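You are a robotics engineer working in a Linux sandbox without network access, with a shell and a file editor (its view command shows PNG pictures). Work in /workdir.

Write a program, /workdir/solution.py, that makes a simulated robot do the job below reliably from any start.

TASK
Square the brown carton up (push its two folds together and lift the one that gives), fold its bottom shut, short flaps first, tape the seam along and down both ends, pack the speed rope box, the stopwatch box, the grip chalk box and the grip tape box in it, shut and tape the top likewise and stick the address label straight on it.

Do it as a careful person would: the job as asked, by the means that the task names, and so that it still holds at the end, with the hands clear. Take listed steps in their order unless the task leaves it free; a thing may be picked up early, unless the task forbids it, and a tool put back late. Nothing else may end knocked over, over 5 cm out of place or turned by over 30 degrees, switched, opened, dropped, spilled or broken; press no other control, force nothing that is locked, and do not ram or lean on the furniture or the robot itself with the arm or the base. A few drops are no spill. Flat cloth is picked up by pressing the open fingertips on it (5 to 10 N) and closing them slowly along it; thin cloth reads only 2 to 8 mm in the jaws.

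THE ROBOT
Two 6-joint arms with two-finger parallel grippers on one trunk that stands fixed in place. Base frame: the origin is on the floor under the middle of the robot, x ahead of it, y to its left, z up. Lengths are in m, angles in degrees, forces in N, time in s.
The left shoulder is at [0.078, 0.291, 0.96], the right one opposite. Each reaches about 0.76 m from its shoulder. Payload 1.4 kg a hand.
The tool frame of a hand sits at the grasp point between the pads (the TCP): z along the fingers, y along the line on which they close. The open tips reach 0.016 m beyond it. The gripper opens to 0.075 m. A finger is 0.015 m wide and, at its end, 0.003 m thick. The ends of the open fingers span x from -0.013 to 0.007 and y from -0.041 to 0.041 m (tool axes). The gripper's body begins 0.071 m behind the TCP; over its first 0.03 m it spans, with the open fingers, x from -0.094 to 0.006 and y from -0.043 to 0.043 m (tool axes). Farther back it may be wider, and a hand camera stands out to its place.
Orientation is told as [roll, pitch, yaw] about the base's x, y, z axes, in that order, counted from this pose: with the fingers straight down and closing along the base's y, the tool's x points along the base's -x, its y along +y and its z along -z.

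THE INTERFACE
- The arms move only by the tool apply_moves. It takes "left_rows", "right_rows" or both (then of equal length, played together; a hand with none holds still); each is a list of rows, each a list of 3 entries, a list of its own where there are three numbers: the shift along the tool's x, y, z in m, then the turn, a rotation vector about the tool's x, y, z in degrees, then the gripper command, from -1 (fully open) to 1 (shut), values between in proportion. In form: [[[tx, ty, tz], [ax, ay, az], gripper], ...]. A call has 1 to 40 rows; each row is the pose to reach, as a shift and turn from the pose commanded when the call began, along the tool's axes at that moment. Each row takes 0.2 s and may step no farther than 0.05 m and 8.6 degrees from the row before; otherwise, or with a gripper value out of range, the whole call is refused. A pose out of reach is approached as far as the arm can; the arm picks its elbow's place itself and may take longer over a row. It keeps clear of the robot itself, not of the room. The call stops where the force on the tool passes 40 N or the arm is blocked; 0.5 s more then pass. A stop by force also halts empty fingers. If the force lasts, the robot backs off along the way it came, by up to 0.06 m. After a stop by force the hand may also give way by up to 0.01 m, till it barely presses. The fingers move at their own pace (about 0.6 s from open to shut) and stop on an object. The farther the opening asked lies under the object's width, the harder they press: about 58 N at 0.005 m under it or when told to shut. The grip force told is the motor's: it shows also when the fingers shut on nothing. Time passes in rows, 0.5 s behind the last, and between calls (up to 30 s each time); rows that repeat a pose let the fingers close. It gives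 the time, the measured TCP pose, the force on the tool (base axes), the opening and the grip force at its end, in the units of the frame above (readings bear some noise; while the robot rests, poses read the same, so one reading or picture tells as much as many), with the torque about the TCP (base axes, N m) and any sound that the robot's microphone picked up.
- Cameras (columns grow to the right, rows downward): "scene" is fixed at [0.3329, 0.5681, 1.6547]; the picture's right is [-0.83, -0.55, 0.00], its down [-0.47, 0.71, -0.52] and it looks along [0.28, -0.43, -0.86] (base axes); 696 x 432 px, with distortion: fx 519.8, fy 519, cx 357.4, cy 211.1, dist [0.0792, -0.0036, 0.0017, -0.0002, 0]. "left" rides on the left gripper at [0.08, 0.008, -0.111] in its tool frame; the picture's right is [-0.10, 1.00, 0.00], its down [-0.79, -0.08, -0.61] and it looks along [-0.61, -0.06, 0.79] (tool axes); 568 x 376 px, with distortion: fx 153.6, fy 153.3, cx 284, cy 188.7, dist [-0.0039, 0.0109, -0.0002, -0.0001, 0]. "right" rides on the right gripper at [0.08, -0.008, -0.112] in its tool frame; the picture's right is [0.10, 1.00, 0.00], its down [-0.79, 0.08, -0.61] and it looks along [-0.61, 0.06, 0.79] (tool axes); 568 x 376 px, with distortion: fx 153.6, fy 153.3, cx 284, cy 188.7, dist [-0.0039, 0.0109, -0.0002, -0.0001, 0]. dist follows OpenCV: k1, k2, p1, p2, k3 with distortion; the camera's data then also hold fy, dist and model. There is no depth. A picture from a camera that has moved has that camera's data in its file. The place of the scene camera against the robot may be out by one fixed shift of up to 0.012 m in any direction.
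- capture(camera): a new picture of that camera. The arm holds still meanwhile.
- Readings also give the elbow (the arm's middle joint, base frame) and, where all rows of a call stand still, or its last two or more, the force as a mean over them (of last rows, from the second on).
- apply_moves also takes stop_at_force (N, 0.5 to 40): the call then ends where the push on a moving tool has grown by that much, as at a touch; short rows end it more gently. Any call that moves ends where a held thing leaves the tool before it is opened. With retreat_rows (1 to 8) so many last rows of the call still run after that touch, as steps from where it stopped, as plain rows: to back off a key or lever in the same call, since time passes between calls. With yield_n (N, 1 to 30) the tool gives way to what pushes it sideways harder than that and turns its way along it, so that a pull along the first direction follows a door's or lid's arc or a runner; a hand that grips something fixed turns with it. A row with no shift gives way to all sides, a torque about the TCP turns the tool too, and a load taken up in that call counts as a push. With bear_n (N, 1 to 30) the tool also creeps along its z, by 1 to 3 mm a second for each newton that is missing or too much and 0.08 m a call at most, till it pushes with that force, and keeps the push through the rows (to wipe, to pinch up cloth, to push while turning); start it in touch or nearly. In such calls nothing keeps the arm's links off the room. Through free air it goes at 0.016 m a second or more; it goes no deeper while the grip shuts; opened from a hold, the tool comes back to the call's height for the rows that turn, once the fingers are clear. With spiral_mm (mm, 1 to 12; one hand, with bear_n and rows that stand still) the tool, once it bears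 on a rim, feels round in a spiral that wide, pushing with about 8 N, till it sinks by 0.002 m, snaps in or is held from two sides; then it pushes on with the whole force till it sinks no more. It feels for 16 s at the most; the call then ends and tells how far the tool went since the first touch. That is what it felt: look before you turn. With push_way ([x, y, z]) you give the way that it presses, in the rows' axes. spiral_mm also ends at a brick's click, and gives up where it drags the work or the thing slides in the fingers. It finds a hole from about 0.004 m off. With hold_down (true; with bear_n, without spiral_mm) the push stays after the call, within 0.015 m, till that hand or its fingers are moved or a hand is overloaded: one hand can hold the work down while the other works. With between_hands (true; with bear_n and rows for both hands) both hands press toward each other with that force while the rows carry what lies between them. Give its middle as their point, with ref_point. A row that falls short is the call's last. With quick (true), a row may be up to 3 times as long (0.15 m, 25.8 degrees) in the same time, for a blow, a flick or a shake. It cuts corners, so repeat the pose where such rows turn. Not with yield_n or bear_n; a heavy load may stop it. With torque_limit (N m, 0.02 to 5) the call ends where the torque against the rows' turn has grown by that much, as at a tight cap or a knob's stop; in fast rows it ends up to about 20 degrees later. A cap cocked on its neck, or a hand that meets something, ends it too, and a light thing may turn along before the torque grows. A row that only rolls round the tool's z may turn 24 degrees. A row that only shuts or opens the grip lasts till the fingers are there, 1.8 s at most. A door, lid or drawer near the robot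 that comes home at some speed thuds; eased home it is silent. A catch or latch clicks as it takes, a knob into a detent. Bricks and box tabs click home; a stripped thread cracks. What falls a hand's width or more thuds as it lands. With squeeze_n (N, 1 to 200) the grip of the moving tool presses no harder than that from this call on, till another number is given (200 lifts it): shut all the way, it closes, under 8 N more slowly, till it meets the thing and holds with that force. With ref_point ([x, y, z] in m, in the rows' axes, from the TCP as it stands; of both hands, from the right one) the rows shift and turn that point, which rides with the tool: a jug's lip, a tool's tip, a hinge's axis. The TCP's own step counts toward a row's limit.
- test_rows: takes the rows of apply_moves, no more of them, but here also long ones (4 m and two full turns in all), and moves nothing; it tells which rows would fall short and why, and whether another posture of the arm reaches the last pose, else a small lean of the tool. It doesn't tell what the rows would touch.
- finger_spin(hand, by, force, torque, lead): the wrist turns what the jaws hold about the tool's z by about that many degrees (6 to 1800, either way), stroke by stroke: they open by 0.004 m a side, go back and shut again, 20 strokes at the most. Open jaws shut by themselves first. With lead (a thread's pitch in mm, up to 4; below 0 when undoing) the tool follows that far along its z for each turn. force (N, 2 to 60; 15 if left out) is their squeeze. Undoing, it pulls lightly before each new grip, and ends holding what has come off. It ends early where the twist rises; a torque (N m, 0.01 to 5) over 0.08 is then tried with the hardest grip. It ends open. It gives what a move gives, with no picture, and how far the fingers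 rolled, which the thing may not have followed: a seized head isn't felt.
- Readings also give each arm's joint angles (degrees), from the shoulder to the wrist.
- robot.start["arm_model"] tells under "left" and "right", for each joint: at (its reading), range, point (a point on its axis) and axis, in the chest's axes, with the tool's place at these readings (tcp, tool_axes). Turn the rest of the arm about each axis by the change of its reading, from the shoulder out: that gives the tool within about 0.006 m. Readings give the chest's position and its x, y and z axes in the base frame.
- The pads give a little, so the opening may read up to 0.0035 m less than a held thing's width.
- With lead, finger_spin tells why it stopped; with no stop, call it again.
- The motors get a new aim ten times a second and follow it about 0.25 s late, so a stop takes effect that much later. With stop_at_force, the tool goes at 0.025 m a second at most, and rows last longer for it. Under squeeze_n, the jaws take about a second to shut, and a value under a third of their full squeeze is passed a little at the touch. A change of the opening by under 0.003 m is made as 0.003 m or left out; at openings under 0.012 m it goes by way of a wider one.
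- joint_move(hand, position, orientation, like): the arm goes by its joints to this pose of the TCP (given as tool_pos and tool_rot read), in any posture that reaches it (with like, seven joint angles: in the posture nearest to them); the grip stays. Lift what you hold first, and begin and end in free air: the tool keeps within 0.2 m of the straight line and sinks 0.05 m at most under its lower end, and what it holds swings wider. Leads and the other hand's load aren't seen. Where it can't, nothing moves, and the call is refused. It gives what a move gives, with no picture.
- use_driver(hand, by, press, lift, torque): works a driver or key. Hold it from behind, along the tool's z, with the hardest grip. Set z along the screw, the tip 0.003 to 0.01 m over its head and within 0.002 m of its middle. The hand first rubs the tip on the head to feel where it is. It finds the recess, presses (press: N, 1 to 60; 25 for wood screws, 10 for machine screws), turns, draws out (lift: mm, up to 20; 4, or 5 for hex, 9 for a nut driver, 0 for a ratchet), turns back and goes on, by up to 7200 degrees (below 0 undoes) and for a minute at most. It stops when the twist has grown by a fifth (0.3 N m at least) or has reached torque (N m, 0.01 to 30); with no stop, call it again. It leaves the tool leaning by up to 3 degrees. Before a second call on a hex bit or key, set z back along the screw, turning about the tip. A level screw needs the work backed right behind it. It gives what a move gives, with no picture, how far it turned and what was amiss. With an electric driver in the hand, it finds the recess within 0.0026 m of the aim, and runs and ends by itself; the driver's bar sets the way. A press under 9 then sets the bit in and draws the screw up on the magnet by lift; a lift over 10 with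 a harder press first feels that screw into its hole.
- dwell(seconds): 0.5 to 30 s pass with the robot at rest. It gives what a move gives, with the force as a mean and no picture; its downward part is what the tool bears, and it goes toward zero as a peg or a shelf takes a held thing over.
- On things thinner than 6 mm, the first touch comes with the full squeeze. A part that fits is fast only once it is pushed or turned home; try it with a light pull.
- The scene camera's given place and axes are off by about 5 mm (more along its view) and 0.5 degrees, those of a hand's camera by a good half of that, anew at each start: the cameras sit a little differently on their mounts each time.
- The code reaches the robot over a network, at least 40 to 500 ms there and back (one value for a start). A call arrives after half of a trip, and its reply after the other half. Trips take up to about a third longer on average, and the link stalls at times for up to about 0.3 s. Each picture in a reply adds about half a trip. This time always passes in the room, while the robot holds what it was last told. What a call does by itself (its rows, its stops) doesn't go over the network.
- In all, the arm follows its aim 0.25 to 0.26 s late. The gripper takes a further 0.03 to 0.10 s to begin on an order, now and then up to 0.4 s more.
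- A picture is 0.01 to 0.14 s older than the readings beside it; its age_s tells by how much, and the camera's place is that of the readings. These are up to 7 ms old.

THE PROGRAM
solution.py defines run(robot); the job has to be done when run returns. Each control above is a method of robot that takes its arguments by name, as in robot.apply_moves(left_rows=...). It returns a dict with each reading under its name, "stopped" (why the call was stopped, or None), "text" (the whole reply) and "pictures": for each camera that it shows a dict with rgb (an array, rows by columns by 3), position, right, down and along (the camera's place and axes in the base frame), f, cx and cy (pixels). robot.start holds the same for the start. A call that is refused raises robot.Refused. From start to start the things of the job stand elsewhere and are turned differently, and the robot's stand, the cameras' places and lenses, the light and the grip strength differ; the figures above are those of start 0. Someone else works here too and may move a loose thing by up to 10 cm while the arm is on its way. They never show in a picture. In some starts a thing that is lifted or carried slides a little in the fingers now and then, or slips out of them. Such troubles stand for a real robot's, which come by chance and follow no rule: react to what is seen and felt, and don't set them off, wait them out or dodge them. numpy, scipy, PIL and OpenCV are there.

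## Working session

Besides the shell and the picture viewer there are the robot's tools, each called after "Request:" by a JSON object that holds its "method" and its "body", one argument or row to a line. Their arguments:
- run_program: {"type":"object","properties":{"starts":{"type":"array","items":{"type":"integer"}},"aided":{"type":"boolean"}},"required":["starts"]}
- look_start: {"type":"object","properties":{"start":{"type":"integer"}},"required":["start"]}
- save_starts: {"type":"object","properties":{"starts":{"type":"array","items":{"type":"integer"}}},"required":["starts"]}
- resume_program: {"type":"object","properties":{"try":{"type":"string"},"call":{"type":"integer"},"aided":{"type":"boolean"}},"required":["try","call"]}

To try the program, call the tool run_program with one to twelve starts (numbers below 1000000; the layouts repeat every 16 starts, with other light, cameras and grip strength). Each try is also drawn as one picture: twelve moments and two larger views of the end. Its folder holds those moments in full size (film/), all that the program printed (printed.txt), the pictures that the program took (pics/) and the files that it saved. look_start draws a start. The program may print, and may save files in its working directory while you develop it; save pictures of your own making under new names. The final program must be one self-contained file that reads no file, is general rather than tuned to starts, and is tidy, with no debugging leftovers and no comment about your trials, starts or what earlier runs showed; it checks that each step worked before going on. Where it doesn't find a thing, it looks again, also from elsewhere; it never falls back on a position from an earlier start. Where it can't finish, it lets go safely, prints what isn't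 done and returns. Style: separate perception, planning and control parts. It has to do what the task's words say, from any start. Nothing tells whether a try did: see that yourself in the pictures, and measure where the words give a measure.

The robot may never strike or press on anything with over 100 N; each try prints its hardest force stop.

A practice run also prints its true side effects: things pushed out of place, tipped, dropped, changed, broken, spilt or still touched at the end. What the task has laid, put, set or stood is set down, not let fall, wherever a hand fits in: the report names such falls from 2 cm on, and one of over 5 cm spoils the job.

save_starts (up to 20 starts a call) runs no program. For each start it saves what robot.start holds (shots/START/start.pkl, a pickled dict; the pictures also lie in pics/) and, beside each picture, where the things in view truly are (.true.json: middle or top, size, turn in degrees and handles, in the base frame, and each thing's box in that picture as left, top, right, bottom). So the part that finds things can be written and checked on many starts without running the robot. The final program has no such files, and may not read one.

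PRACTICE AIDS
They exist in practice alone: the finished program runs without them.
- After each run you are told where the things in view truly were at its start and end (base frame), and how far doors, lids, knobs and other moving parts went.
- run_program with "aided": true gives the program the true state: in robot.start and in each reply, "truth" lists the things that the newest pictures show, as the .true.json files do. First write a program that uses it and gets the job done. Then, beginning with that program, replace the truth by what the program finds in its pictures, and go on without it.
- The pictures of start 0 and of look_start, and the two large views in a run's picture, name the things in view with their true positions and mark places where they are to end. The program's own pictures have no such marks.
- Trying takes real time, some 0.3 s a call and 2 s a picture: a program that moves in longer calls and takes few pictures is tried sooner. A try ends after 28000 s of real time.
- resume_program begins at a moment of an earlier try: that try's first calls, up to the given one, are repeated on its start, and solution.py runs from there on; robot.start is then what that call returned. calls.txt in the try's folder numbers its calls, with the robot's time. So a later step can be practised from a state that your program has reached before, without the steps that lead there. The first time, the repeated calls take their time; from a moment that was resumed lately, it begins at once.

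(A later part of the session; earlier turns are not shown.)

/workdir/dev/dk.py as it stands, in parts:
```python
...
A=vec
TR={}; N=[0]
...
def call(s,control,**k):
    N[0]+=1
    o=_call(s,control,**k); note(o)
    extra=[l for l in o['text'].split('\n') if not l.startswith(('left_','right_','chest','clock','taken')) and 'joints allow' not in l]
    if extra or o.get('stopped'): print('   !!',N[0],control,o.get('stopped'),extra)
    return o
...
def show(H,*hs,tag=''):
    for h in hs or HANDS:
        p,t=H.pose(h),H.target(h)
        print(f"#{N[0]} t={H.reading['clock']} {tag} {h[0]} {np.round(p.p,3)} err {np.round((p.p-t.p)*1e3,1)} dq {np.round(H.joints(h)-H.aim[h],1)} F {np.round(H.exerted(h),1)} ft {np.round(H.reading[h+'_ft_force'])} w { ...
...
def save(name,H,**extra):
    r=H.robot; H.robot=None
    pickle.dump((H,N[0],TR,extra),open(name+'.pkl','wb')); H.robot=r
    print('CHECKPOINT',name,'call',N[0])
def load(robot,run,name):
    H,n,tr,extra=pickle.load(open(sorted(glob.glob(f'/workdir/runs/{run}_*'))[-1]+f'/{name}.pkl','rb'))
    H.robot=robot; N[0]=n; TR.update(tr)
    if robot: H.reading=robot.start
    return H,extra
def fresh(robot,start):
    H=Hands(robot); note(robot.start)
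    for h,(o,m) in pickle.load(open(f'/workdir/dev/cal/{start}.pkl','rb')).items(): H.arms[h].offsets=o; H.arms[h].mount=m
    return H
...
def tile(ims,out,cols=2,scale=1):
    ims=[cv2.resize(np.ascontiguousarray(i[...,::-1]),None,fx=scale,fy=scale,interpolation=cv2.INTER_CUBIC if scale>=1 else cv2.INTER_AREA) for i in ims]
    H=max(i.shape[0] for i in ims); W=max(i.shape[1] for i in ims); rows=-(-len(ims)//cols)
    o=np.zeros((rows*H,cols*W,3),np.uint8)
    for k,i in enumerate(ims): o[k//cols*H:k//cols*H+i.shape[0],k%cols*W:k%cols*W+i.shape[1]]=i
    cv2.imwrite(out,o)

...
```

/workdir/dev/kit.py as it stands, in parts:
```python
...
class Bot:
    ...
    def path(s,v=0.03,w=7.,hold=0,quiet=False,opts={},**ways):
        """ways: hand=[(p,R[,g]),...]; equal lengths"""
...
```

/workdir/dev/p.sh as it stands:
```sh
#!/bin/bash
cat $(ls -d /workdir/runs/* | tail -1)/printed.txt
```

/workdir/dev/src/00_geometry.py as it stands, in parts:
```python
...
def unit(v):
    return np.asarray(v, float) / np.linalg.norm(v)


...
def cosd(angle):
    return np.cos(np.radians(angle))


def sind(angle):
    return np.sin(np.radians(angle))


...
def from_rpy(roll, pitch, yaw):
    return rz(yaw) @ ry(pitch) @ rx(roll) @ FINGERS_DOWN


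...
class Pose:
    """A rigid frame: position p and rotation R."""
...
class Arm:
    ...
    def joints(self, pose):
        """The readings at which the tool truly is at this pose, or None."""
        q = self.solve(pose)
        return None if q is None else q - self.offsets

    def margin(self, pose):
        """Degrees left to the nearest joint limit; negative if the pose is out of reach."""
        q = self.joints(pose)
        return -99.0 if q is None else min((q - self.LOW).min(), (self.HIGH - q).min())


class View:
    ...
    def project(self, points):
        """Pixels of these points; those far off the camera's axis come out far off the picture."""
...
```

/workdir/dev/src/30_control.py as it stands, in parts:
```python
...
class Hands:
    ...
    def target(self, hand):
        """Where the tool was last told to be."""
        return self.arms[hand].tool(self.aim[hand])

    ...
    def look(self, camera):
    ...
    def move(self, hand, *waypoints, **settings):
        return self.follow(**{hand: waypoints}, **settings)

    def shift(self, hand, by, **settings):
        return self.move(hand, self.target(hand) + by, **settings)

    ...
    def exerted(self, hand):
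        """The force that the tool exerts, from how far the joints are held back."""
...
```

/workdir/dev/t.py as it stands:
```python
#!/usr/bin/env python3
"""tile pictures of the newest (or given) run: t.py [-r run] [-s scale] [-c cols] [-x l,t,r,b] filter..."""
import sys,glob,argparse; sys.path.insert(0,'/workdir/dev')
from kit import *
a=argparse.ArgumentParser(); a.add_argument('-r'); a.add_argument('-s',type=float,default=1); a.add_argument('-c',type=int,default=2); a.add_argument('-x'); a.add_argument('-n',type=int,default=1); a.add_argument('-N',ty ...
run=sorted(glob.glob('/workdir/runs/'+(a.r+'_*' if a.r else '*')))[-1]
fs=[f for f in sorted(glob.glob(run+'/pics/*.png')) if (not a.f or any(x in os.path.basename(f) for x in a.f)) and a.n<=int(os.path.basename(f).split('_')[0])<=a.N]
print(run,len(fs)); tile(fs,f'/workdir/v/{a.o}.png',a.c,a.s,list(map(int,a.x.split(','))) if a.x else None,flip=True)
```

Request:
{"method": "run_program", "body": {
  "starts": [9],
  "aided": true
}}

```text
start 9: the program ran to its end; ended at 53 s after 32 calls; force stops 0; side effects: none; picture: runs/010_start9/film.png
truly, at the start (base frame, m): brown carton middle [0.385, 0.005, 0.724], turned -90.0 degrees; speed rope box middle [0.447, 0.346, 0.738], turned 101.0 degrees; brown carton inside top [0.343, 0.005, 0.8], turned -90.0 degrees; stopwatch box middle [0.315, 0.2, 0.734], turned 3.0 degrees; grip chalk box middle [0.476, 0.181, 0.738], turned 15.0 degrees; grip tape box middle [0.598, 0.126, 0.737], turned -85.0 degrees; address label middle [0.586, -0.26, 0.795], turned -90.0 degrees; red tape gun middle [0.414, -0.426, 0.749], turned 10.0 degrees; brown carton left bottom flap middle [0.303, 0.03, 0.73], turned to 0.0 degrees (shut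 90.0, open 0.0); brown carton left wall middle [0.385, 0.03, 0.73], turned to 2.0 degrees (shut 90.0, open 0.0); brown carton front bottom flap middle [0.299, 0.005, 0.724], turned to 0.0 degrees (shut 90.0, open 0.0); brown carton left top flap middle [0.467, 0.03, 0.73], turned to 0.0 degrees (shut 90.0, open 0.0); brown carton front top flap middle [0.471, 0.005, 0.724], turned to 0.0 degrees (shut 90.0, open 0.0); brown carton right bottom flap middle [0.303, -0.17, 0.726], turned to -0.0 degrees (shut 90.0, open 0.0); game ball middle [0.305, -0.715, 0.733], turned 90.0 degrees; brown carton right wall middle [0.385, -0.17, 0.726], turned to 2.0 degrees (shut 90.0, open 0.0)
truly, at the end (base frame, m): brown carton middle [0.383, 0.009, 0.724], turned -93.0 degrees; speed rope box middle [0.447, 0.346, 0.738], turned 101.0 degrees; brown carton inside top [0.341, 0.011, 0.8], turned -93.0 degrees; stopwatch box middle [0.315, 0.2, 0.734], turned 3.0 degrees; grip chalk box middle [0.476, 0.181, 0.738], turned 15.0 degrees; grip tape box middle [0.598, 0.126, 0.737], turned -85.0 degrees; address label middle [0.586, -0.26, 0.795], turned -90.0 degrees; brown carton left wall middle [0.385, 0.053, 0.776], turned to 40.2 degrees (shut 90.0, open 0.0); brown carton left top flap middle [0.467, 0.05, 0.776], turned to 0.0 degrees (shut 90.0, open 0.0); brown carton left bottom flap middle [0.303, 0.057, 0.776], turned to 0.0 degrees (shut 90.0, open 0.0); brown carton front bottom flap middle [0.297, 0.013, 0.724], turned to 0.0 degrees (shut 90.0, open 0.0); brown carton right wall middle [0.376, -0.149, 0.773], turned to 40.2 degrees (shut 90.0, open 0.0); brown carton back wall middle [0.378, -0.105, 0.824], turned to 139.8 degrees (shut 90.0, open 0.0); brown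 carton right top flap middle [0.458, -0.153, 0.773], turned to -0.0 degrees (shut 90.0, open 0.0); brown carton right bottom flap middle [0.293, -0.145, 0.773], turned to -0.0 degrees (shut 90.0, open 0.0); brown carton back top flap middle [0.464, -0.109, 0.824], turned to 0.0 degrees (shut 90.0, open 0.0)
truly, parts that move: brown carton left bottom flap turns from 90 (shut) to 0 (open) degrees: 0 at the start, 0 to 0 on the way, 0 at the end; brown carton left wall turns from 90 (shut) to 0 (open) degrees: 2 at the start, 2 to 96 on the way, 40.2 at the end; brown carton front bottom flap turns from 90 (shut) to 0 (open) degrees: 0 at the start, 0 to 0 on the way, 0 at the end; brown carton left top flap turns from 90 (shut) to 0 (open) degrees: 0 at the start, 0 to 0 on the way, 0 at the end; brown carton front top flap turns from 90 (shut) to 0 (open) degrees: 0 at the start, 0 to 0 on the way, 0 at the end; brown carton right bottom flap turns from 90 (shut) to 0 (open) degrees: -0 at the start, -0 to -0 on the way, -0 at the end; brown carton right wall turns from 90 (shut) to 0 (open) degrees: 2 at the start, 2 to 96 on the way, 40.2 at the end; brown carton back wall turns from 90 (shut) to 0 (open) degrees: 178 at the start, 84 to 178 on the way, 139.8 at the end
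.9 18.6  5.8] dq [ 0.6 -0.2 -0.7 -1.  -4.5  1. ] F [ 0.3  7.4 -6.1] ft [-0. -9.  2.] w 0.0
   [45] [0.386, 0.01, 0.724] [0.2, 0.096, 0.004] -91.0 0  bbf=0 btf=0 bw=132.1 fbf=0? ftf=0 lbf=0 ltf=0 lw=47.9 rbf=-0 rw=47.9
#15 t=25.6  l [0.383 0.115 0.734] err [ 0.4 -4.9  0.5] dq [ 0.6  0.2 -0.2 -0.7 -0.3  1. ] F [-0.4 -5.6 -0.1] ft [-2.  8.  6.] w 0.0
#15 t=25.6  r [ 0.388 -0.155  0.87 ] err [ 4.3 20.2  3.9] dq [ 0.6 -0.1 -0.5 -1.9 -4.4  1. ] F [ 0.2  4.4 -4.9] ft [-6. -8.  4.] w 0.0
   [60] [0.386, 0.01, 0.725] [0.2, 0.096, 0.004] -91.0 1  bbf=0 btf=0 bw=116.2 fbf=0? ftf=0 lbf=0 ltf=0 lw=63.8 rbf=-0 rw=63.8
#17 t=28.3  l [0.383 0.115 0.734] err [ 0.2 -4.6  0.2] dq [ 0.6  0.2 -0.2 -0.6 -0.2  1. ] F [-0.4 -4.  -0. ] ft [-2.  8.  5.] w 0.0
#17 t=28.3  r [ 0.388 -0.116  0.884] err [ 4.7 22.2  2.6] dq [ 0.8 -0.2 -0.3 -2.8 -3.9  1.1] F [ 0.1  2.7 -4. ] ft [-5. -7.  3.] w 0.0
   [75] [0.386, 0.009, 0.725] [0.2, 0.096, 0.004] -91.0 1  bbf=0 btf=0 bw=100.2 fbf=0? ftf=0 lbf=0 ltf=0 lw=79.8 rbf=-0 rw=79.8
#19 t=30.9  l [0.383 0.115 0.734] err [-0.2 -4.6  0.2] dq [ 0.6  0.2 -0.2 -0.5 -0.2  1. ] F [-0.3 -2.9 -0.1] ft [-3.  6.  5.] w 0.0
#19 t=30.9  r [ 0.388 -0.074  0.886] err [ 4.8 24.7 -0. ] dq [ 1.  -0.3  0.1 -4.1 -3.5  1.3] F [-0.2  1.3 -3.1] ft [-6. -6.  2.] w 0.0
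   [90] [0.386, 0.009, 0.726] [0.2, 0.096, 0.004] -91.0 1  bbf=0 btf=0 bw=84.0 fbf=0? ftf=0? lbf=0 ltf=0 lw=96.0 rbf=-0 rtf=-0 rw=96.0
CHECKPOINT sq call 22
#23 t=34.4  r [ 0.381 -0.142  0.877] err [-2.  -4.1 -4.1] dq [-0.1  0.7  0.1  0.5  0.6 -0.6] F [0.1 0.8 1.6] ft [6. 4. 0.] w 0.0
   [75] [0.383, 0.009, 0.725] [0.2, 0.096, 0.004] -93.0 1  bbf=0 btf=0 bw=110.6 fbf=0 ftf=0? lbf=0 ltf=0 lw=69.4 rbf=-0 rtf=-0? rw=69.4
#25 t=37.0  r [ 0.383 -0.175  0.863] err [-0.3  0.5 -2.6] dq [ 0.   0.5 -0.  -0.2 -0.2 -0.3] F [-0.  -0.2  1.3] ft [7. 4. 1.] w 0.0
   [60] [0.383, 0.009, 0.724] [0.2, 0.096, 0.004] -93.0 0  bbf=0 btf=0 bw=139.8 fbf=0? ftf=0? lbf=0 ltf=0 lw=40.2 rbf=-0 rtf=-0 rw=40.2
#27 t=39.6  r [ 0.383 -0.207  0.839] err [-0.4 -0.3 -2.2] dq [-0.1  0.4  0.  -0.2 -0.3 -0.4] F [-0.1 -0.2  1. ] ft [4. 2. 2.] w 0.0
   [45] [0.383, 0.009, 0.724] [0.2, 0.096, 0.004] -93.0 0  bbf=0 btf=0 bw=139.8 fbf=0 ftf=0? lbf=0 ltf=0 lw=40.2 rbf=-0 rtf=-0? rw=40.2
   [] [0.383, 0.009, 0.724] [0.2, 0.096, 0.004] -93.0 0  bbf=0? btf=0 bw=139.8 fbf=0 ftf=0? lbf=0 ltf=0 lw=40.2 rbf=-0 rtf=-0 rw=40.2
   [] [0.383, 0.009, 0.724] [0.2, 0.096, 0.004] -93.0 0  bbf=0? btf=0 bw=139.8 fbf=0 ftf=0? lbf=0 ltf=0 lw=40.2 rbf=-0 rtf=-0 rw=40.2
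```

```bash
cd /workdir; dev/p.sh | head -24; dev/t.py -s 0.55 -c 4 
```

```text
#3 t=7.3  l [0.373 0.132 0.733] err [-10.4   1.3  -0.5] dq [-0.2 -0.1  0.8  1.4 -0.5  0.5] F [ 1.1 -1.2 -3.5] ft [-6.  2.  7.] w 0.0
#3 t=7.3  r [ 0.382 -0.275  0.74 ] err [-0.3  0.4 -0. ] dq [-0.  -0.   0.1 -0.1 -0.1  0.5] F [-0.1 -0.1 -0.1] ft [ 1. -1.  3.] w 0.0
#4 t=9.4  l [0.374 0.127 0.733] err [-9.4  7.8 -0.8] dq [-1.  -0.2  0.4  2.9 -0.1  0.2] F [ 1.8 -5.2 -6.7] ft [-5.  7.  9.] w 0.0
#4 t=9.4  r [ 0.381 -0.253  0.738] err [-1.8 -0.5 -2.1] dq [-0.   0.3  0.2 -0.2  0.2  0.2] F [-0.1 -0.2  1. ] ft [ 4. -2.  0.] w 0.0
#5 t=13.0  l [0.382 0.112 0.735] err [-1.  -7.3  1.3] dq [ 0.9  0.1  0.  -1.  -0.6  1.2] F [ -0.8 -18.    0.9] ft [-4. 20.  5.] w 0.0
#5 t=13.0  r [ 0.38  -0.236  0.741] err [-3.8 16.4  1.5] dq [ 1.1  0.2  0.4 -0.4 -3.3  1.3] F [-0.6 17.3  1.7] ft [ -4. -18.   1.] w 0.0
   [2] [0.386, 0.01, 0.724] [0.2, 0.096, 0.004] -91.0 0  bbf=0 btf=0 bw=178.0 fbf=0? ftf=0 lbf=0 ltf=0 lw=2.0 rbf=-0 rw=2.0
#7 t=15.0  l [0.383 0.112 0.735] err [ 0.1 -7.5  1.6] dq [ 0.9  0.1 -0.1 -1.1 -0.6  1.2] F [ -0.9 -17.9   1. ] ft [-4. 20.  4.] w 0.0
#7 t=15.0  r [ 0.381 -0.234  0.765] err [-2.5 16.4  4.5] dq [ 0.4 -0.   0.   0.2 -5.   0.9] F [ 0.2 18.6 -5.3] ft [ -1. -20.  -1.] w 0.0
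   [10] [0.386, 0.01, 0.724] [0.2, 0.096, 0.004] -91.0 0  bbf=0 btf=0 bw=168.8 fbf=0? ftf=0 lbf=0 ltf=0 lw=11.2 rbf=-0 rw=11.2
#9 t=17.7  l [0.383 0.112 0.735] err [ 0.1 -7.5  1.6] dq [ 0.9  0.1 -0.1 -1.1 -0.6  1.2] F [ -0.9 -17.7   1. ] ft [-3. 20.  5.] w 0.0
#9 t=17.7  r [ 0.385 -0.225  0.793] err [ 1.5 18.1  7.1] dq [ 0.2 -0.3 -0.4 -0.1 -5.8  0.8] F [ 0.3 18.4 -8.5] ft [ -1. -20.   1.] w 0.0
   [20] [0.386, 0.01, 0.724] [0.2, 0.096, 0.004] -91.0 0  bbf=0 btf=0 bw=157.7 fbf=0? ftf=0 lbf=0 ltf=0 lw=22.3 rbf=-0 rw=22.3
#11 t=20.3  l [0.383 0.113 0.735] err [ 0.2 -6.6  1.3] dq [ 0.8  0.1 -0.1 -1.  -0.5  1.1] F [ -0.7 -12.8   0.6] ft [-2. 16.  4.] w 0.0
#11 t=20.3  r [ 0.387 -0.214  0.816] err [ 3.2 17.8  6.3] dq [ 0.4 -0.2 -0.5 -0.5 -4.9  1. ] F [ 0.2 12.8 -7.1] ft [ -1. -14.   2.] w 0.0
   [30] [0.386, 0.01, 0.724] [0.2, 0.096, 0.004] -91.0 0  bbf=0 btf=0 bw=147.6 fbf=0? ftf=0 lbf=0 ltf=0 lw=32.4 rbf=-0 rw=32.4
#13 t=23.0  l [0.383 0.114 0.734] err [ 0.4 -5.5  0.5] dq [ 0.7  0.2 -0.2 -0.8 -0.3  1. ] F [-0.5 -7.9  0.3] ft [-2. 11.  6.] w 0.0
#13 t=23.0  r [ 0.387 -0.188  0.847] err [ 3.9 18.6  5.8] dq [ 0.6 -0.2 -0.7 -1.  -4.5  1. ] F [ 0.3  7.4 -6.1] ft [-0. -9.  2.] w 0.0
   [45] [0.386, 0.01, 0.724] [0.2, 0.096, 0.004] -91.0 0  bbf=0 btf=0 bw=132.1 fbf=0? ftf=0 lbf=0 ltf=0 lw=47.9 rbf=-0 rw=47.9
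#15 t=25.6  l [0.383 0.115 0.734] err [ 0.4 -4.9  0.5] dq [ 0.6  0.2 -0.2 -0.7 -0.3  1. ] F [-0.4 -5.6 -0.1] ft [-2.  8.  6.] w 0.0
#15 t=25.6  r [ 0.388 -0.155  0.87 ] err [ 4.3 20.2  3.9] dq [ 0.6 -0.1 -0.5 -1.9 -4.4  1. ] F [ 0.2  4.4 -4.9] ft [-6. -8.  4.] w 0.0
   [60] [0.386, 0.01, 0.725] [0.2, 0.096, 0.004] -91.0 1  bbf=0 btf=0 bw=116.2 fbf=0? ftf=0 lbf=0 ltf=0 lw=63.8 rbf=-0 rw=63.8
#17 t=28.3  l [0.383 0.115 0.734] err [ 0.2 -4.6  0.2] dq [ 0.6  0.2 -0.2 -0.6 -0.2  1. ] F [-0.4 -4.  -0. ] ft [-2.  8.  5.] w 0.0
#17 t=28.3  r [ 0.388 -0.116  0.884] err [ 4.7 22.2  2.6] dq [ 0.8 -0.2 -0.3 -2.8 -3.9  1.1] F [ 0.1  2.7 -4. ] ft [-5. -7.  3.] w 0.0
/workdir/runs/010_start9 15
```

View /workdir/v/a.png

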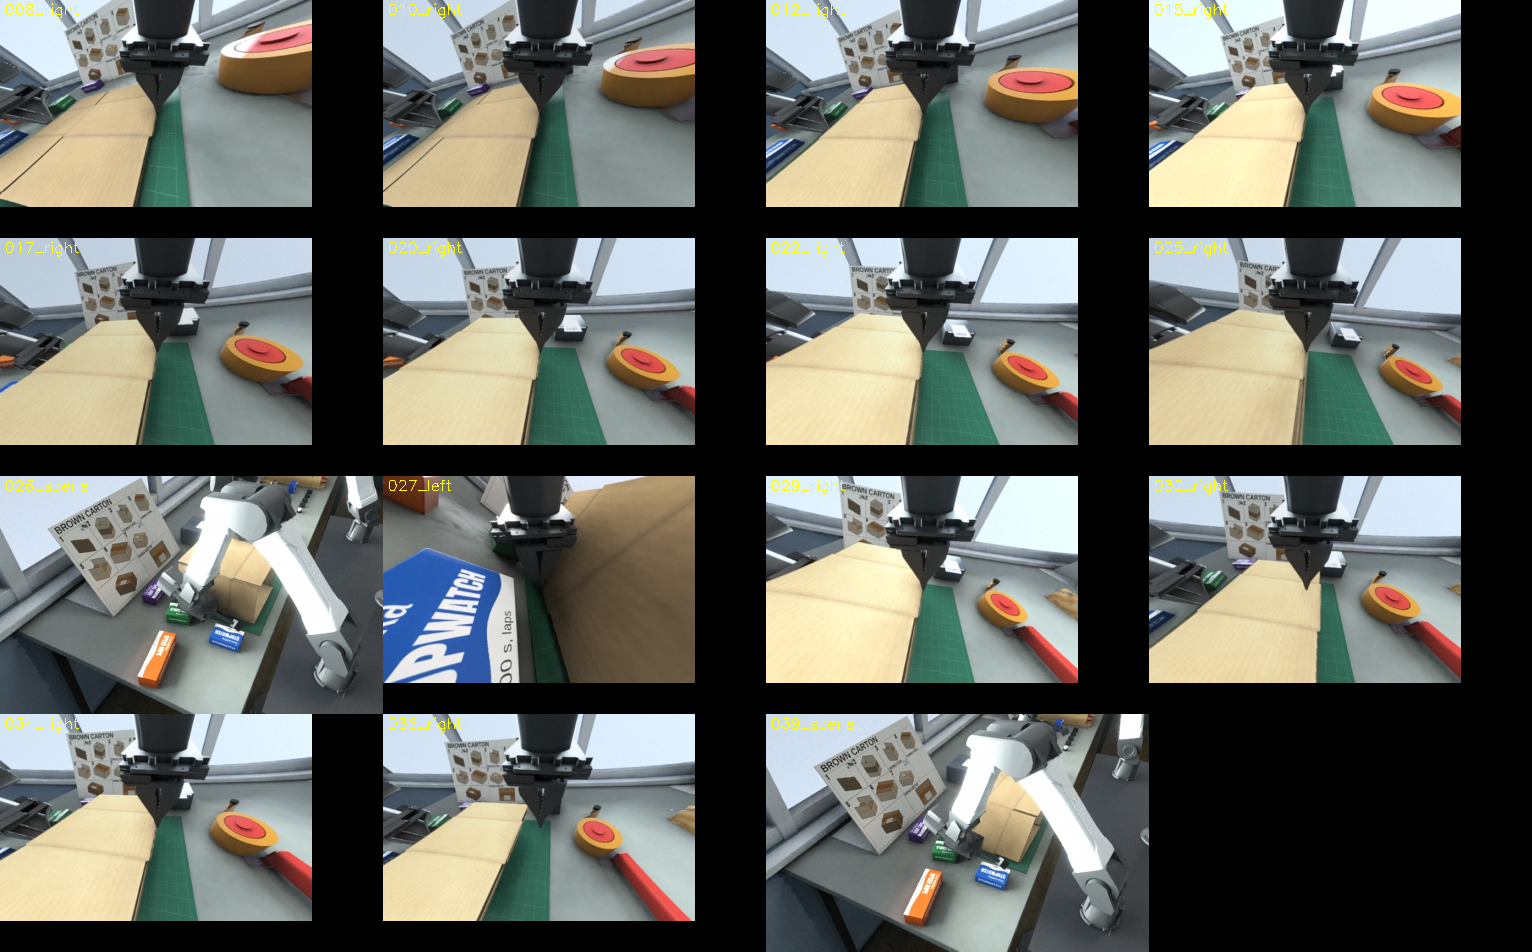

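```bash
cd /workdir; cat >> dev/dk.py <<'E'
def short():
    c=TR['C']; return f"{c['centre']} y{c['yaw']} t{c['tilt']} wall={max((t['n'],t['now'] if 'back' not in k else 180-t['now']) for k,t in TR.items() if k.endswith('wall'))[1]:.1f}"
E
cat > solution.py <<'E'
import sys; sys.path.insert(0,'/workdir/dev')
from dk import *
def run(robot):
    H,e=load(robot,'010','sq'); C=e['C']; u=C.R[:,0]
    C=Pose(TR['C']['centre'],rz(TR['C']['yaw'])); C.p[2]=0.722
    def way(a,F):
        d=C.R@A(0.2+0.15*cosd(a),0,0.15*sind(a)); d=unit(unit(d)+0.4*Z)
        c=C.at(0.1+0.152*cosd(a)+0.003,0,0.005+0.152*sind(a)); R=from_rpy(max(18-0.3*a,-25),-10,0); at=A(0,0.005,0.004)
        return Way(Pose(c-R@at,R),push=-F*d,at=at)
    H.move('right',way(102,3),speed=0.04); H.look('right'); print(short()); show(H,'right')
    H.move('left',Way(push=FREE),Way(H.target('left')+A(0,0.06,0.07)),H.target('left')+A(-0.05,0.2,0.2)); H.look('right'); print(short())
    last=102
    for top in (120,135,150):
        H.move('right',*[way(a,3) for a in np.linspace(last,top,5)[1:]],speed=0.04,rest=3); H.look('right'); print(top,short()); show(H,'right')
        last=top-45
        for k in (15,30,45):
            H.move('right',*[way(a,0) for a in np.linspace(top-k+15,top-k,3)[1:]],speed=0.04,rest=3); H.look('right'); print('  back',top-k,short()); show(H,'right')
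        H.look('scene')
    H.move('right',*[way(a,0) for a in np.linspace(last,60,6)[1:]],speed=0.04,rest=3); H.look('right'); print('  back',short()); show(H,'right')
    H.shift('right',A(0,-0.05,0.03)); H.look('right'); print(short()); H.call('dwell',seconds=20); H.look('scene'); print(short())
E
```

```text
(no output)
```

Request:
{"method": "resume_program", "body": {
  "try": "010_start9",
  "call": 22,
  "aided": true
}}

```text
start 9: the program crashed; ended at 51 s after 13 calls; force stops 0; side effects: pp carton right is still touched; pp carton back is still touched; picture: runs/011_start9/film.png
truly, at the start (base frame, m): brown carton middle [0.385, 0.005, 0.724], turned -90.0 degrees; speed rope box middle [0.447, 0.346, 0.738], turned 101.0 degrees; brown carton inside top [0.343, 0.005, 0.8], turned -90.0 degrees; stopwatch box middle [0.315, 0.2, 0.734], turned 3.0 degrees; grip chalk box middle [0.476, 0.181, 0.738], turned 15.0 degrees; grip tape box middle [0.598, 0.126, 0.737], turned -85.0 degrees; address label middle [0.586, -0.26, 0.795], turned -90.0 degrees; red tape gun middle [0.414, -0.426, 0.749], turned 10.0 degrees; brown carton left bottom flap middle [0.303, 0.03, 0.73], turned to 0.0 degrees (shut 90.0, open 0.0); brown carton left wall middle [0.385, 0.03, 0.73], turned to 2.0 degrees (shut 90.0, open 0.0); brown carton front bottom flap middle [0.299, 0.005, 0.724], turned to 0.0 degrees (shut 90.0, open 0.0); brown carton left top flap middle [0.467, 0.03, 0.73], turned to 0.0 degrees (shut 90.0, open 0.0); brown carton front top flap middle [0.471, 0.005, 0.724], turned to 0.0 degrees (shut 90.0, open 0.0); brown carton right bottom flap middle [0.303, -0.17, 0.726], turned to -0.0 degrees (shut 90.0, open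 0.0); game ball middle [0.305, -0.715, 0.733], turned 90.0 degrees; brown carton right wall middle [0.385, -0.17, 0.726], turned to 2.0 degrees (shut 90.0, open 0.0)
truly, at the end (base frame, m): brown carton middle [0.385, 0.009, 0.724], turned -91.0 degrees; speed rope box middle [0.447, 0.346, 0.738], turned 101.0 degrees; stopwatch box middle [0.315, 0.2, 0.734], turned 3.0 degrees; grip chalk box middle [0.476, 0.181, 0.738], turned 15.0 degrees; address label middle [0.586, -0.26, 0.795], turned -90.0 degrees; brown carton right wall middle [0.381, -0.119, 0.795], turned to 69.0 degrees (shut 90.0, open 0.0); brown carton back wall middle [0.383, -0.044, 0.868], turned to 111.0 degrees (shut 90.0, open 0.0); brown carton right bottom flap middle [0.299, -0.117, 0.795], turned to -0.0 degrees (shut 90.0, open 0.0); brown carton back top flap middle [0.469, -0.046, 0.868], turned to 0.0 degrees (shut 90.0, open 0.0); brown carton back bottom flap middle [0.297, -0.042, 0.868], turned to 0.0 degrees (shut 90.0, open 0.0); brown carton front bottom flap middle [0.298, 0.012, 0.724], turned to 0.0 degrees (shut 90.0, open 0.0); brown carton left wall middle [0.387, 0.084, 0.796], turned to 69.0 degrees (shut 90.0, open 0.0); brown carton left top flap middle [0.469, 0.082, 0.796], turned to 0.0 degrees (shut 90.0, open 0.0); brown carton left bottom flap middle [0.304, 0.086, 0.796], turned to 0.0 degrees (shut 90.0, open 0.0); label feeder middle [0.626, -0.26, 0.757], turned -90.0 degrees; red tape gun middle [0.414, -0.426, 0.749], turned 10.0 degrees
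truly, parts that move: brown carton left bottom flap turns from 90 (shut) to 0 (open) degrees: 0 at the start, 0 to 0 on the way, 0 at the end; brown carton left wall turns from 90 (shut) to 0 (open) degrees: 2 at the start, 2 to 120.9 on the way, 69 at the end; brown carton front bottom flap turns from 90 (shut) to 0 (open) degrees: 0 at the start, 0 to 0 on the way, 0 at the end; brown carton left top flap turns from 90 (shut) to 0 (open) degrees: 0 at the start, 0 to 0 on the way, 0 at the end; brown carton front top flap turns from 90 (shut) to 0 (open) degrees: 0 at the start, 0 to 0 on the way, -0 at the end; brown carton right bottom flap turns from 90 (shut) to 0 (open) degrees: -0 at the start, -0 to -0 on the way, -0 at the end; brown carton right wall turns from 90 (shut) to 0 (open) degrees: 2 at the start, 2 to 120.9 on the way, 69 at the end; brown carton back wall turns from 90 (shut) to 0 (open) degrees: 178 at the start, 59.1 to 178 on the way, 111 at the end
[0.386, 0.009, 0.726] y-91.0 t1 wall=101.5
#24 t=33.8  r [ 0.388 -0.059  0.885] err [4.2 7.5 4.2] dq [ 0.1 -0.7 -0.1 -1.4 -0.8  0.3] F [-0.3  0.4 -3.6] ft [-5. -7.  3.] w 0.0
[0.386, 0.009, 0.724] y-91.0 t0 wall=100.1
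120 [0.386, 0.009, 0.724] y-91.0 t0 wall=120.9
#28 t=41.6  r [ 0.388 -0.008  0.867] err [ 3.  13.5  3.3] dq [ 0.4 -1.1  0.5 -2.7 -1.4  0.6] F [-0.3 -0.8 -3.4] ft [-7. -9.  2.] w 0.0
  back 105 [0.385, 0.009, 0.724] y-91.0 t0 wall=101.3
#30 t=44.5  r [ 0.389 -0.057  0.884] err [5.1 1.5 5.7] dq [-0.1 -0.5 -0.6 -0.4  0.3 -0.3] F [-0.5 -0.2 -1.9] ft [7. 7. 5.] w 0.0
  back 90 [0.385, 0.009, 0.724] y-91.0 t0 wall=84.2
#32 t=47.3  r [ 0.388 -0.102  0.887] err [ 5.  -3.6  2.9] dq [-0.3 -0.4 -0.  -0.4  1.1 -0.6] F [-0.8  0.7 -0.9] ft [7. 6. 3.] w 0.0
  back 75 [0.385, 0.009, 0.724] y-91.0 t0 wall=69.0
#34 t=50.2  r [ 0.384 -0.141  0.877] err [ 1.3 -3.3 -1.2] dq [-0.2  0.3 -0.1  0.   0.6 -0.5] F [-0.3  0.7  0.5] ft [6. 5. 2.] w 0.0
Traceback (most recent call last):
  File "solution.py", line 14, in run
    H.move('right',*[way(a,3) for a in np.linspace(last,top,5)[1:]],speed=0.04,rest=3); H.look('right'); print(top,short()); show(H,'right')
    ~~~~~~^^^^^^^^^^^^^^^^^^^^^^^^^^^^^^^^^^^^^^^^^^^^^^^^^^^^^^^^^^^^^^^^^^^^^^^^^^^^
  File "/workdir/dev/src/30_control.py", line 164, in move
    return self.follow(**{hand: waypoints}, **settings)
           ~~~~~~~~~~~^^^^^^^^^^^^^^^^^^^^^^^^^^^^^^^^^
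  File "/workdir/dev/src/30_control.py", line 143, in follow
    q = self.reach(hand, pose) if way.pose else q_before
        ~~~~~~~~~~^^^^^^^^^^^^
  File "/workdir/dev/src/30_control.py", line 160, in reach
    raise Failed(f"the {hand} hand cannot reach {np.round(pose.p, 3).tolist()}")
sol.Failed: the right hand cannot reach [0.385, 0.01, 0.84]
```

```bash
cd /workdir; cat > solution.py <<'E'
import sys; sys.path.insert(0,'/workdir/dev')
from dk import *
def run(robot):
    H,e=load(robot,'010','sq'); C=e['C']; u=C.R[:,0]
    C=Pose(TR['C']['centre'],rz(TR['C']['yaw'])); C.p[2]=0.722
    def way(a,F):
        d=C.R@A(0.2+0.15*cosd(a),0,0.15*sind(a)); d=unit(unit(d)+0.4*Z)
        c=C.at(0.1+0.152*cosd(a)+0.003,0,0.005+0.152*sind(a)); R=from_rpy(-9,-10-np.clip(a-96,0,30)*0.7,0); at=A(0,0.005,0.004)
        return Way(Pose(c-R@at,R),push=-F*d,at=at)
    H.move('right',way(102,3),speed=0.04)
    H.move('left',Way(push=FREE),Way(H.target('left')+A(0,0.06,0.07)),H.target('left')+A(-0.05,0.25,0.2))
    last=102
    for top in (135,150):
        H.move('right',*[way(a,3) for a in np.linspace(last,top,7)[1:]],speed=0.04,rest=3); H.look('right'); print(top,short()); show(H,'right'); H.look('scene')
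        last=top-60
        for k in (30,45,60):
            H.move('right',*[way(a,0) for a in np.linspace(top-k+(15 if k>30 else 30),top-k,4)[1:]],speed=0.04,rest=3); H.look('right'); print('  back',top-k,short())
    H.move('right',*[way(a,0) for a in np.linspace(last,65,6)[1:]],speed=0.04,rest=3); H.look('right'); print('  back',short())
    H.shift('right',A(0,-0.05,0.03)); H.look('right'); print(short()); H.call('dwell',seconds=20); H.look('scene'); print(short())
    save('sq',H)
E
```

```text
(no output)
```

Request:
{"method": "resume_program", "body": {
  "try": "010_start9",
  "call": 22,
  "aided": true
}}

```text
start 9: the program ran to its end; ended at 97 s after 26 calls; force stops 0; side effects: none; picture: runs/012_start9/film.png
truly, at the start (base frame, m): brown carton middle [0.385, 0.005, 0.724], turned -90.0 degrees; speed rope box middle [0.447, 0.346, 0.738], turned 101.0 degrees; brown carton inside top [0.343, 0.005, 0.8], turned -90.0 degrees; stopwatch box middle [0.315, 0.2, 0.734], turned 3.0 degrees; grip chalk box middle [0.476, 0.181, 0.738], turned 15.0 degrees; grip tape box middle [0.598, 0.126, 0.737], turned -85.0 degrees; address label middle [0.586, -0.26, 0.795], turned -90.0 degrees; red tape gun middle [0.414, -0.426, 0.749], turned 10.0 degrees; brown carton left bottom flap middle [0.303, 0.03, 0.73], turned to 0.0 degrees (shut 90.0, open 0.0); brown carton left wall middle [0.385, 0.03, 0.73], turned to 2.0 degrees (shut 90.0, open 0.0); brown carton front bottom flap middle [0.299, 0.005, 0.724], turned to 0.0 degrees (shut 90.0, open 0.0); brown carton left top flap middle [0.467, 0.03, 0.73], turned to 0.0 degrees (shut 90.0, open 0.0); brown carton front top flap middle [0.471, 0.005, 0.724], turned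 to 0.0 degrees (shut 90.0, open 0.0); brown carton right bottom flap middle [0.303, -0.17, 0.726], turned to -0.0 degrees (shut 90.0, open 0.0); game ball middle [0.305, -0.715, 0.733], turned 90.0 degrees; brown carton right wall middle [0.385, -0.17, 0.726], turned to 2.0 degrees (shut 90.0, open 0.0)
truly, at the end (base frame, m): brown carton middle [0.393, -0.003, 0.724], turned -93.0 degrees; speed rope box middle [0.447, 0.346, 0.738], turned 101.0 degrees; stopwatch box middle [0.315, 0.2, 0.734], turned 3.0 degrees; grip chalk box middle [0.481, 0.19, 0.738], turned 12.0 degrees; grip tape box middle [0.598, 0.126, 0.737], turned -85.0 degrees; address label middle [0.586, -0.26, 0.795], turned -90.0 degrees; brown carton right wall middle [0.387, -0.138, 0.792], turned to 63.7 degrees (shut 90.0, open 0.0); brown carton back wall middle [0.39, -0.069, 0.862], turned to 116.3 degrees (shut 90.0, open 0.0); brown carton right bottom flap middle [0.304, -0.134, 0.792], turned to -0.0 degrees (shut 90.0, open 0.0); brown carton right top flap middle [0.469, -0.142, 0.792], turned to -0.0 degrees (shut 90.0, open 0.0); brown carton back bottom flap middle [0.304, -0.065, 0.862], turned to 0.0 degrees (shut 90.0, open 0.0); brown carton back top flap middle [0.476, -0.074, 0.862], turned to 0.0 degrees (shut 90.0, open 0.0); red tape gun middle [0.414, -0.426, 0.749], turned 10.0 degrees; brown carton front bottom flap middle [0.307, 0.001, 0.724], turned to 0.0 degrees (shut 90.0, open 0.0); brown carton front top flap middle [0.479, -0.007, 0.724], turned to 0.0 degrees (shut 90.0, open 0.0); label feeder middle [0.626, -0.26, 0.757], turned -90.0 degrees
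truly, parts that move: brown carton left bottom flap turns from 90 (shut) to 0 (open) degrees: 0 at the start, 0 to 0 on the way, 0 at the end; brown carton left wall turns from 90 (shut) to 0 (open) degrees: 2 at the start, 2 to 135 on the way, 63.7 at the end; brown carton front bottom flap turns from 90 (shut) to 0 (open) degrees: 0 at the start, 0 to 0 on the way, 0 at the end; brown carton left top flap turns from 90 (shut) to 0 (open) degrees: 0 at the start, 0 to 0.1 on the way, 0.1 at the end; brown carton front top flap turns from 90 (shut) to 0 (open) degrees: 0 at the start, 0 to 0 on the way, 0 at the end; brown carton right bottom flap turns from 90 (shut) to 0 (open) degrees: -0 at the start, -0 to -0 on the way, -0 at the end; brown carton right wall turns from 90 (shut) to 0 (open) degrees: 2 at the start, 2 to 135 on the way, 63.7 at the end; brown carton back wall turns from 90 (shut) to 0 (open) degrees: 84 at the start, 45 to 116.3 on the way, 116.3 at the end
135 [0.387, 0.01, 0.724] y-91.0 t0 wall=135.0
#26 t=41.8  r [0.385 0.022 0.846] err [ 1.1 12.7  7.4] dq [ 0.5 -0.8 -0.3 -1.6 -1.2  0.1] F [ 0.8 -0.1 -4.1] ft [-6. -8.  5.] w 0.0
  back 105 [0.387, -0.002, 0.724] y-91.0 t0 wall=106.8
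  back 90 [0.387, -0.002, 0.724] y-91.0 t0 wall=90.5
  back 75 [0.387, -0.002, 0.724] y-91.0 t0 wall=74.2
150 [0.406, 0.023, 0.724] y-91.0 t0 wall=135.0
#35 t=59.6  r [0.399 0.038 0.844] err [14.6  4.2 36.7] dq [ 0.3 -2.9 -2.3  1.6  3.9 -0.7] F [  2.9   3.2 -13.6] ft [-2. -5. 14.] w 0.0
  back 120 [0.394, -0.003, 0.724] y-93.0 t0 wall=123.8
  back 105 [0.393, -0.003, 0.724] y-93.0 t0 wall=105.8
  back 90 [0.393, -0.003, 0.724] y-93.0 t0 wall=90.6
  back [0.393, -0.003, 0.724] y-93.0 t0 wall=63.7
[0.393, -0.003, 0.724] y-93.0 t0 wall=63.7
[0.393, -0.003, 0.724] y-93.0 t0 wall=63.7
CHECKPOINT sq call 48
```

```bash
cd /workdir
cat > solution.py <<'E'
import sys; sys.path.insert(0,'/workdir/dev')
from dk import *
def run(robot):
    H=fresh(robot,9); h='right'; H.move('left',Pose(A(0.25,0.5,0.98),from_rpy(0,0,30)),curved=True)
    H.move(h,Way(Pose(A(0.4,-0.42,0.92),from_rpy(0,0,0)),SHUT),curved=True); V=[H.look(h)]
    for p,r in [((0.5,-0.43,0.83),(0,0,0)),((0.52,-0.43,0.80),(0,5,0)),((0.52,-0.48,0.795),(-10,0,-70)),((0.53,-0.50,0.795),(-10,-10,-90)),((0.53,-0.44,0.80),(0,-10,0)),((0.53,-0.38,0.80),(15,-10,70)),((0.45,-0.40,0.81),(0,0,70)),((0.34,-0.42,0.81),(0,0,70)),((0.36,-0.44,0.81),(0,10,0))]:
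        P=Pose(p,from_rpy(*r))
        if H.arms[h].margin(P)<0: print('no',p,r,H.arms[h].joints(P)); continue
        H.move(h,P,curved=True,rest=4); V.append(H.look(h))
    save('g',H,V=V)
E
```

```text
(no output)
```

Request:
{"method": "run_program", "body": {
  "starts": [9],
  "aided": true
}}

```text
start 9: the program ran to its end; ended at 23 s after 13 calls; force stops 0; side effects: none; picture: runs/013_start9/film.png
truly, at the start (base frame, m): brown carton middle [0.385, 0.005, 0.724], turned -90.0 degrees; speed rope box middle [0.447, 0.346, 0.738], turned 101.0 degrees; brown carton inside top [0.343, 0.005, 0.8], turned -90.0 degrees; stopwatch box middle [0.315, 0.2, 0.734], turned 3.0 degrees; grip chalk box middle [0.476, 0.181, 0.738], turned 15.0 degrees; grip tape box middle [0.598, 0.126, 0.737], turned -85.0 degrees; address label middle [0.586, -0.26, 0.795], turned -90.0 degrees; red tape gun middle [0.414, -0.426, 0.749], turned 10.0 degrees; brown carton left bottom flap middle [0.303, 0.03, 0.73], turned to 0.0 degrees (shut 90.0, open 0.0); brown carton left wall middle [0.385, 0.03, 0.73], turned to 2.0 degrees (shut 90.0, open 0.0); brown carton front bottom flap middle [0.299, 0.005, 0.724], turned to 0.0 degrees (shut 90.0, open 0.0); brown carton left top flap middle [0.467, 0.03, 0.73], turned to 0.0 degrees (shut 90.0, open 0.0); brown carton front top flap middle [0.471, 0.005, 0.724], turned to 0.0 degrees (shut 90.0, open 0.0); brown carton right bottom flap middle [0.303, -0.17, 0.726], turned to -0.0 degrees (shut 90.0, open 0.0); game ball middle [0.305, -0.715, 0.733], turned 90.0 degrees; brown carton right wall middle [0.385, -0.17, 0.726], turned to 2.0 degrees (shut 90.0, open 0.0)
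truly, at the end (base frame, m): brown carton middle [0.385, 0.005, 0.724], turned -90.0 degrees; speed rope box middle [0.447, 0.346, 0.738], turned 101.0 degrees; brown carton inside top [0.343, 0.005, 0.8], turned -90.0 degrees; stopwatch box middle [0.315, 0.2, 0.734], turned 3.0 degrees; grip chalk box middle [0.476, 0.181, 0.738], turned 15.0 degrees; grip tape box middle [0.598, 0.126, 0.737], turned -85.0 degrees; address label middle [0.586, -0.26, 0.795], turned -90.0 degrees; red tape gun middle [0.414, -0.426, 0.749], turned 10.0 degrees; brown carton right wall middle [0.385, -0.17, 0.726], turned to 2.0 degrees (shut 90.0, open 0.0); game ball middle [0.305, -0.715, 0.733], turned 90.0 degrees; brown carton right bottom flap middle [0.303, -0.17, 0.726], turned to -0.0 degrees (shut 90.0, open 0.0); brown carton right top flap middle [0.468, -0.17, 0.726], turned to -0.0 degrees (shut 90.0, open 0.0); brown carton back wall middle [0.385, -0.145, 0.733], turned to 178.0 degrees (shut 90.0, open 0.0); rod grip middle [0.395, -0.742, 0.73], turned -32.0 degrees; brown carton back bottom flap middle [0.299, -0.145, 0.733], turned to 0.0 degrees (shut 90.0, open 0.0); brown carton back top flap middle [0.471, -0.145, 0.733], turned to 0.0 degrees (shut 90.0, open 0.0)
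truly, parts that move: brown carton left bottom flap turns from 90 (shut) to 0 (open) degrees: 0 at the start, 0 to 0 on the way, 0 at the end; brown carton left wall turns from 90 (shut) to 0 (open) degrees: 2 at the start, 2 to 2 on the way, 2 at the end; brown carton front bottom flap turns from 90 (shut) to 0 (open) degrees: 0 at the start, 0 to 0 on the way, 0 at the end; brown carton left top flap turns from 90 (shut) to 0 (open) degrees: 0 at the start, 0 to 0 on the way, 0 at the end; brown carton front top flap turns from 90 (shut) to 0 (open) degrees: 0 at the start, 0 to 0 on the way, 0 at the end; brown carton right bottom flap turns from 90 (shut) to 0 (open) degrees: -0 at the start, -0 to -0 on the way, -0 at the end; brown carton right wall turns from 90 (shut) to 0 (open) degrees: 2 at the start, 2 to 2 on the way, 2 at the end; brown carton back bottom flap turns from 90 (shut) to 0 (open) degrees: 0 at the start, 0 to 0 on the way, 0 at the end
no (0.52, -0.43, 0.8) (0, 5, 0) None
no (0.52, -0.48, 0.795) (-10, 0, -70) None
no (0.53, -0.5, 0.795) (-10, -10, -90) None
no (0.53, -0.38, 0.8) (15, -10, 70) None
CHECKPOINT g call 13
```

```bash
cd /workdir; cat > dev/an5.py <<'E'
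import sys; sys.path.insert(0,'/workdir/dev')
from dk import *
H,e=load(None,'013','g'); V=e['V']; g=TR['red tape gun']; G=Pose([*g['centre'][:2],0],rz(g['yaw']))
def orth(v,z,x0=-0.17,x1=0.18,y0=-0.08,y1=0.08,res=0.0005):
    Xx,Yy=np.meshgrid(np.arange(x0,x1,res),np.arange(y1,y0,-res))
    uv=v.project(G.at(np.stack([Xx,Yy,np.full_like(Xx,z)],-1))).astype(np.float32)
    im=cv2.remap(v.rgb,uv[...,0],uv[...,1],cv2.INTER_CUBIC)
    im=(255*(im/255.)**0.7).astype(np.uint8)
    for x in np.arange(-0.16,0.18,0.02):
        for y in np.arange(-0.06,0.07,0.02): cv2.circle(im,(int((x-x0)/res),int((y1-y)/res)),2 if abs(x)<1e-6 or abs(y)<1e-6 else 1,(0,255,255),-1)
    return im
if __name__=='__main__':
    tile([v.rgb[::-1,::-1][60:330,110:460] for v in V],'v/b.png',4,1.1)
    tile([orth(v,0.774) for v in V[:8]],'v/a.png',2)
E
python3 dev/an5.py
```

```text
(no output)
```

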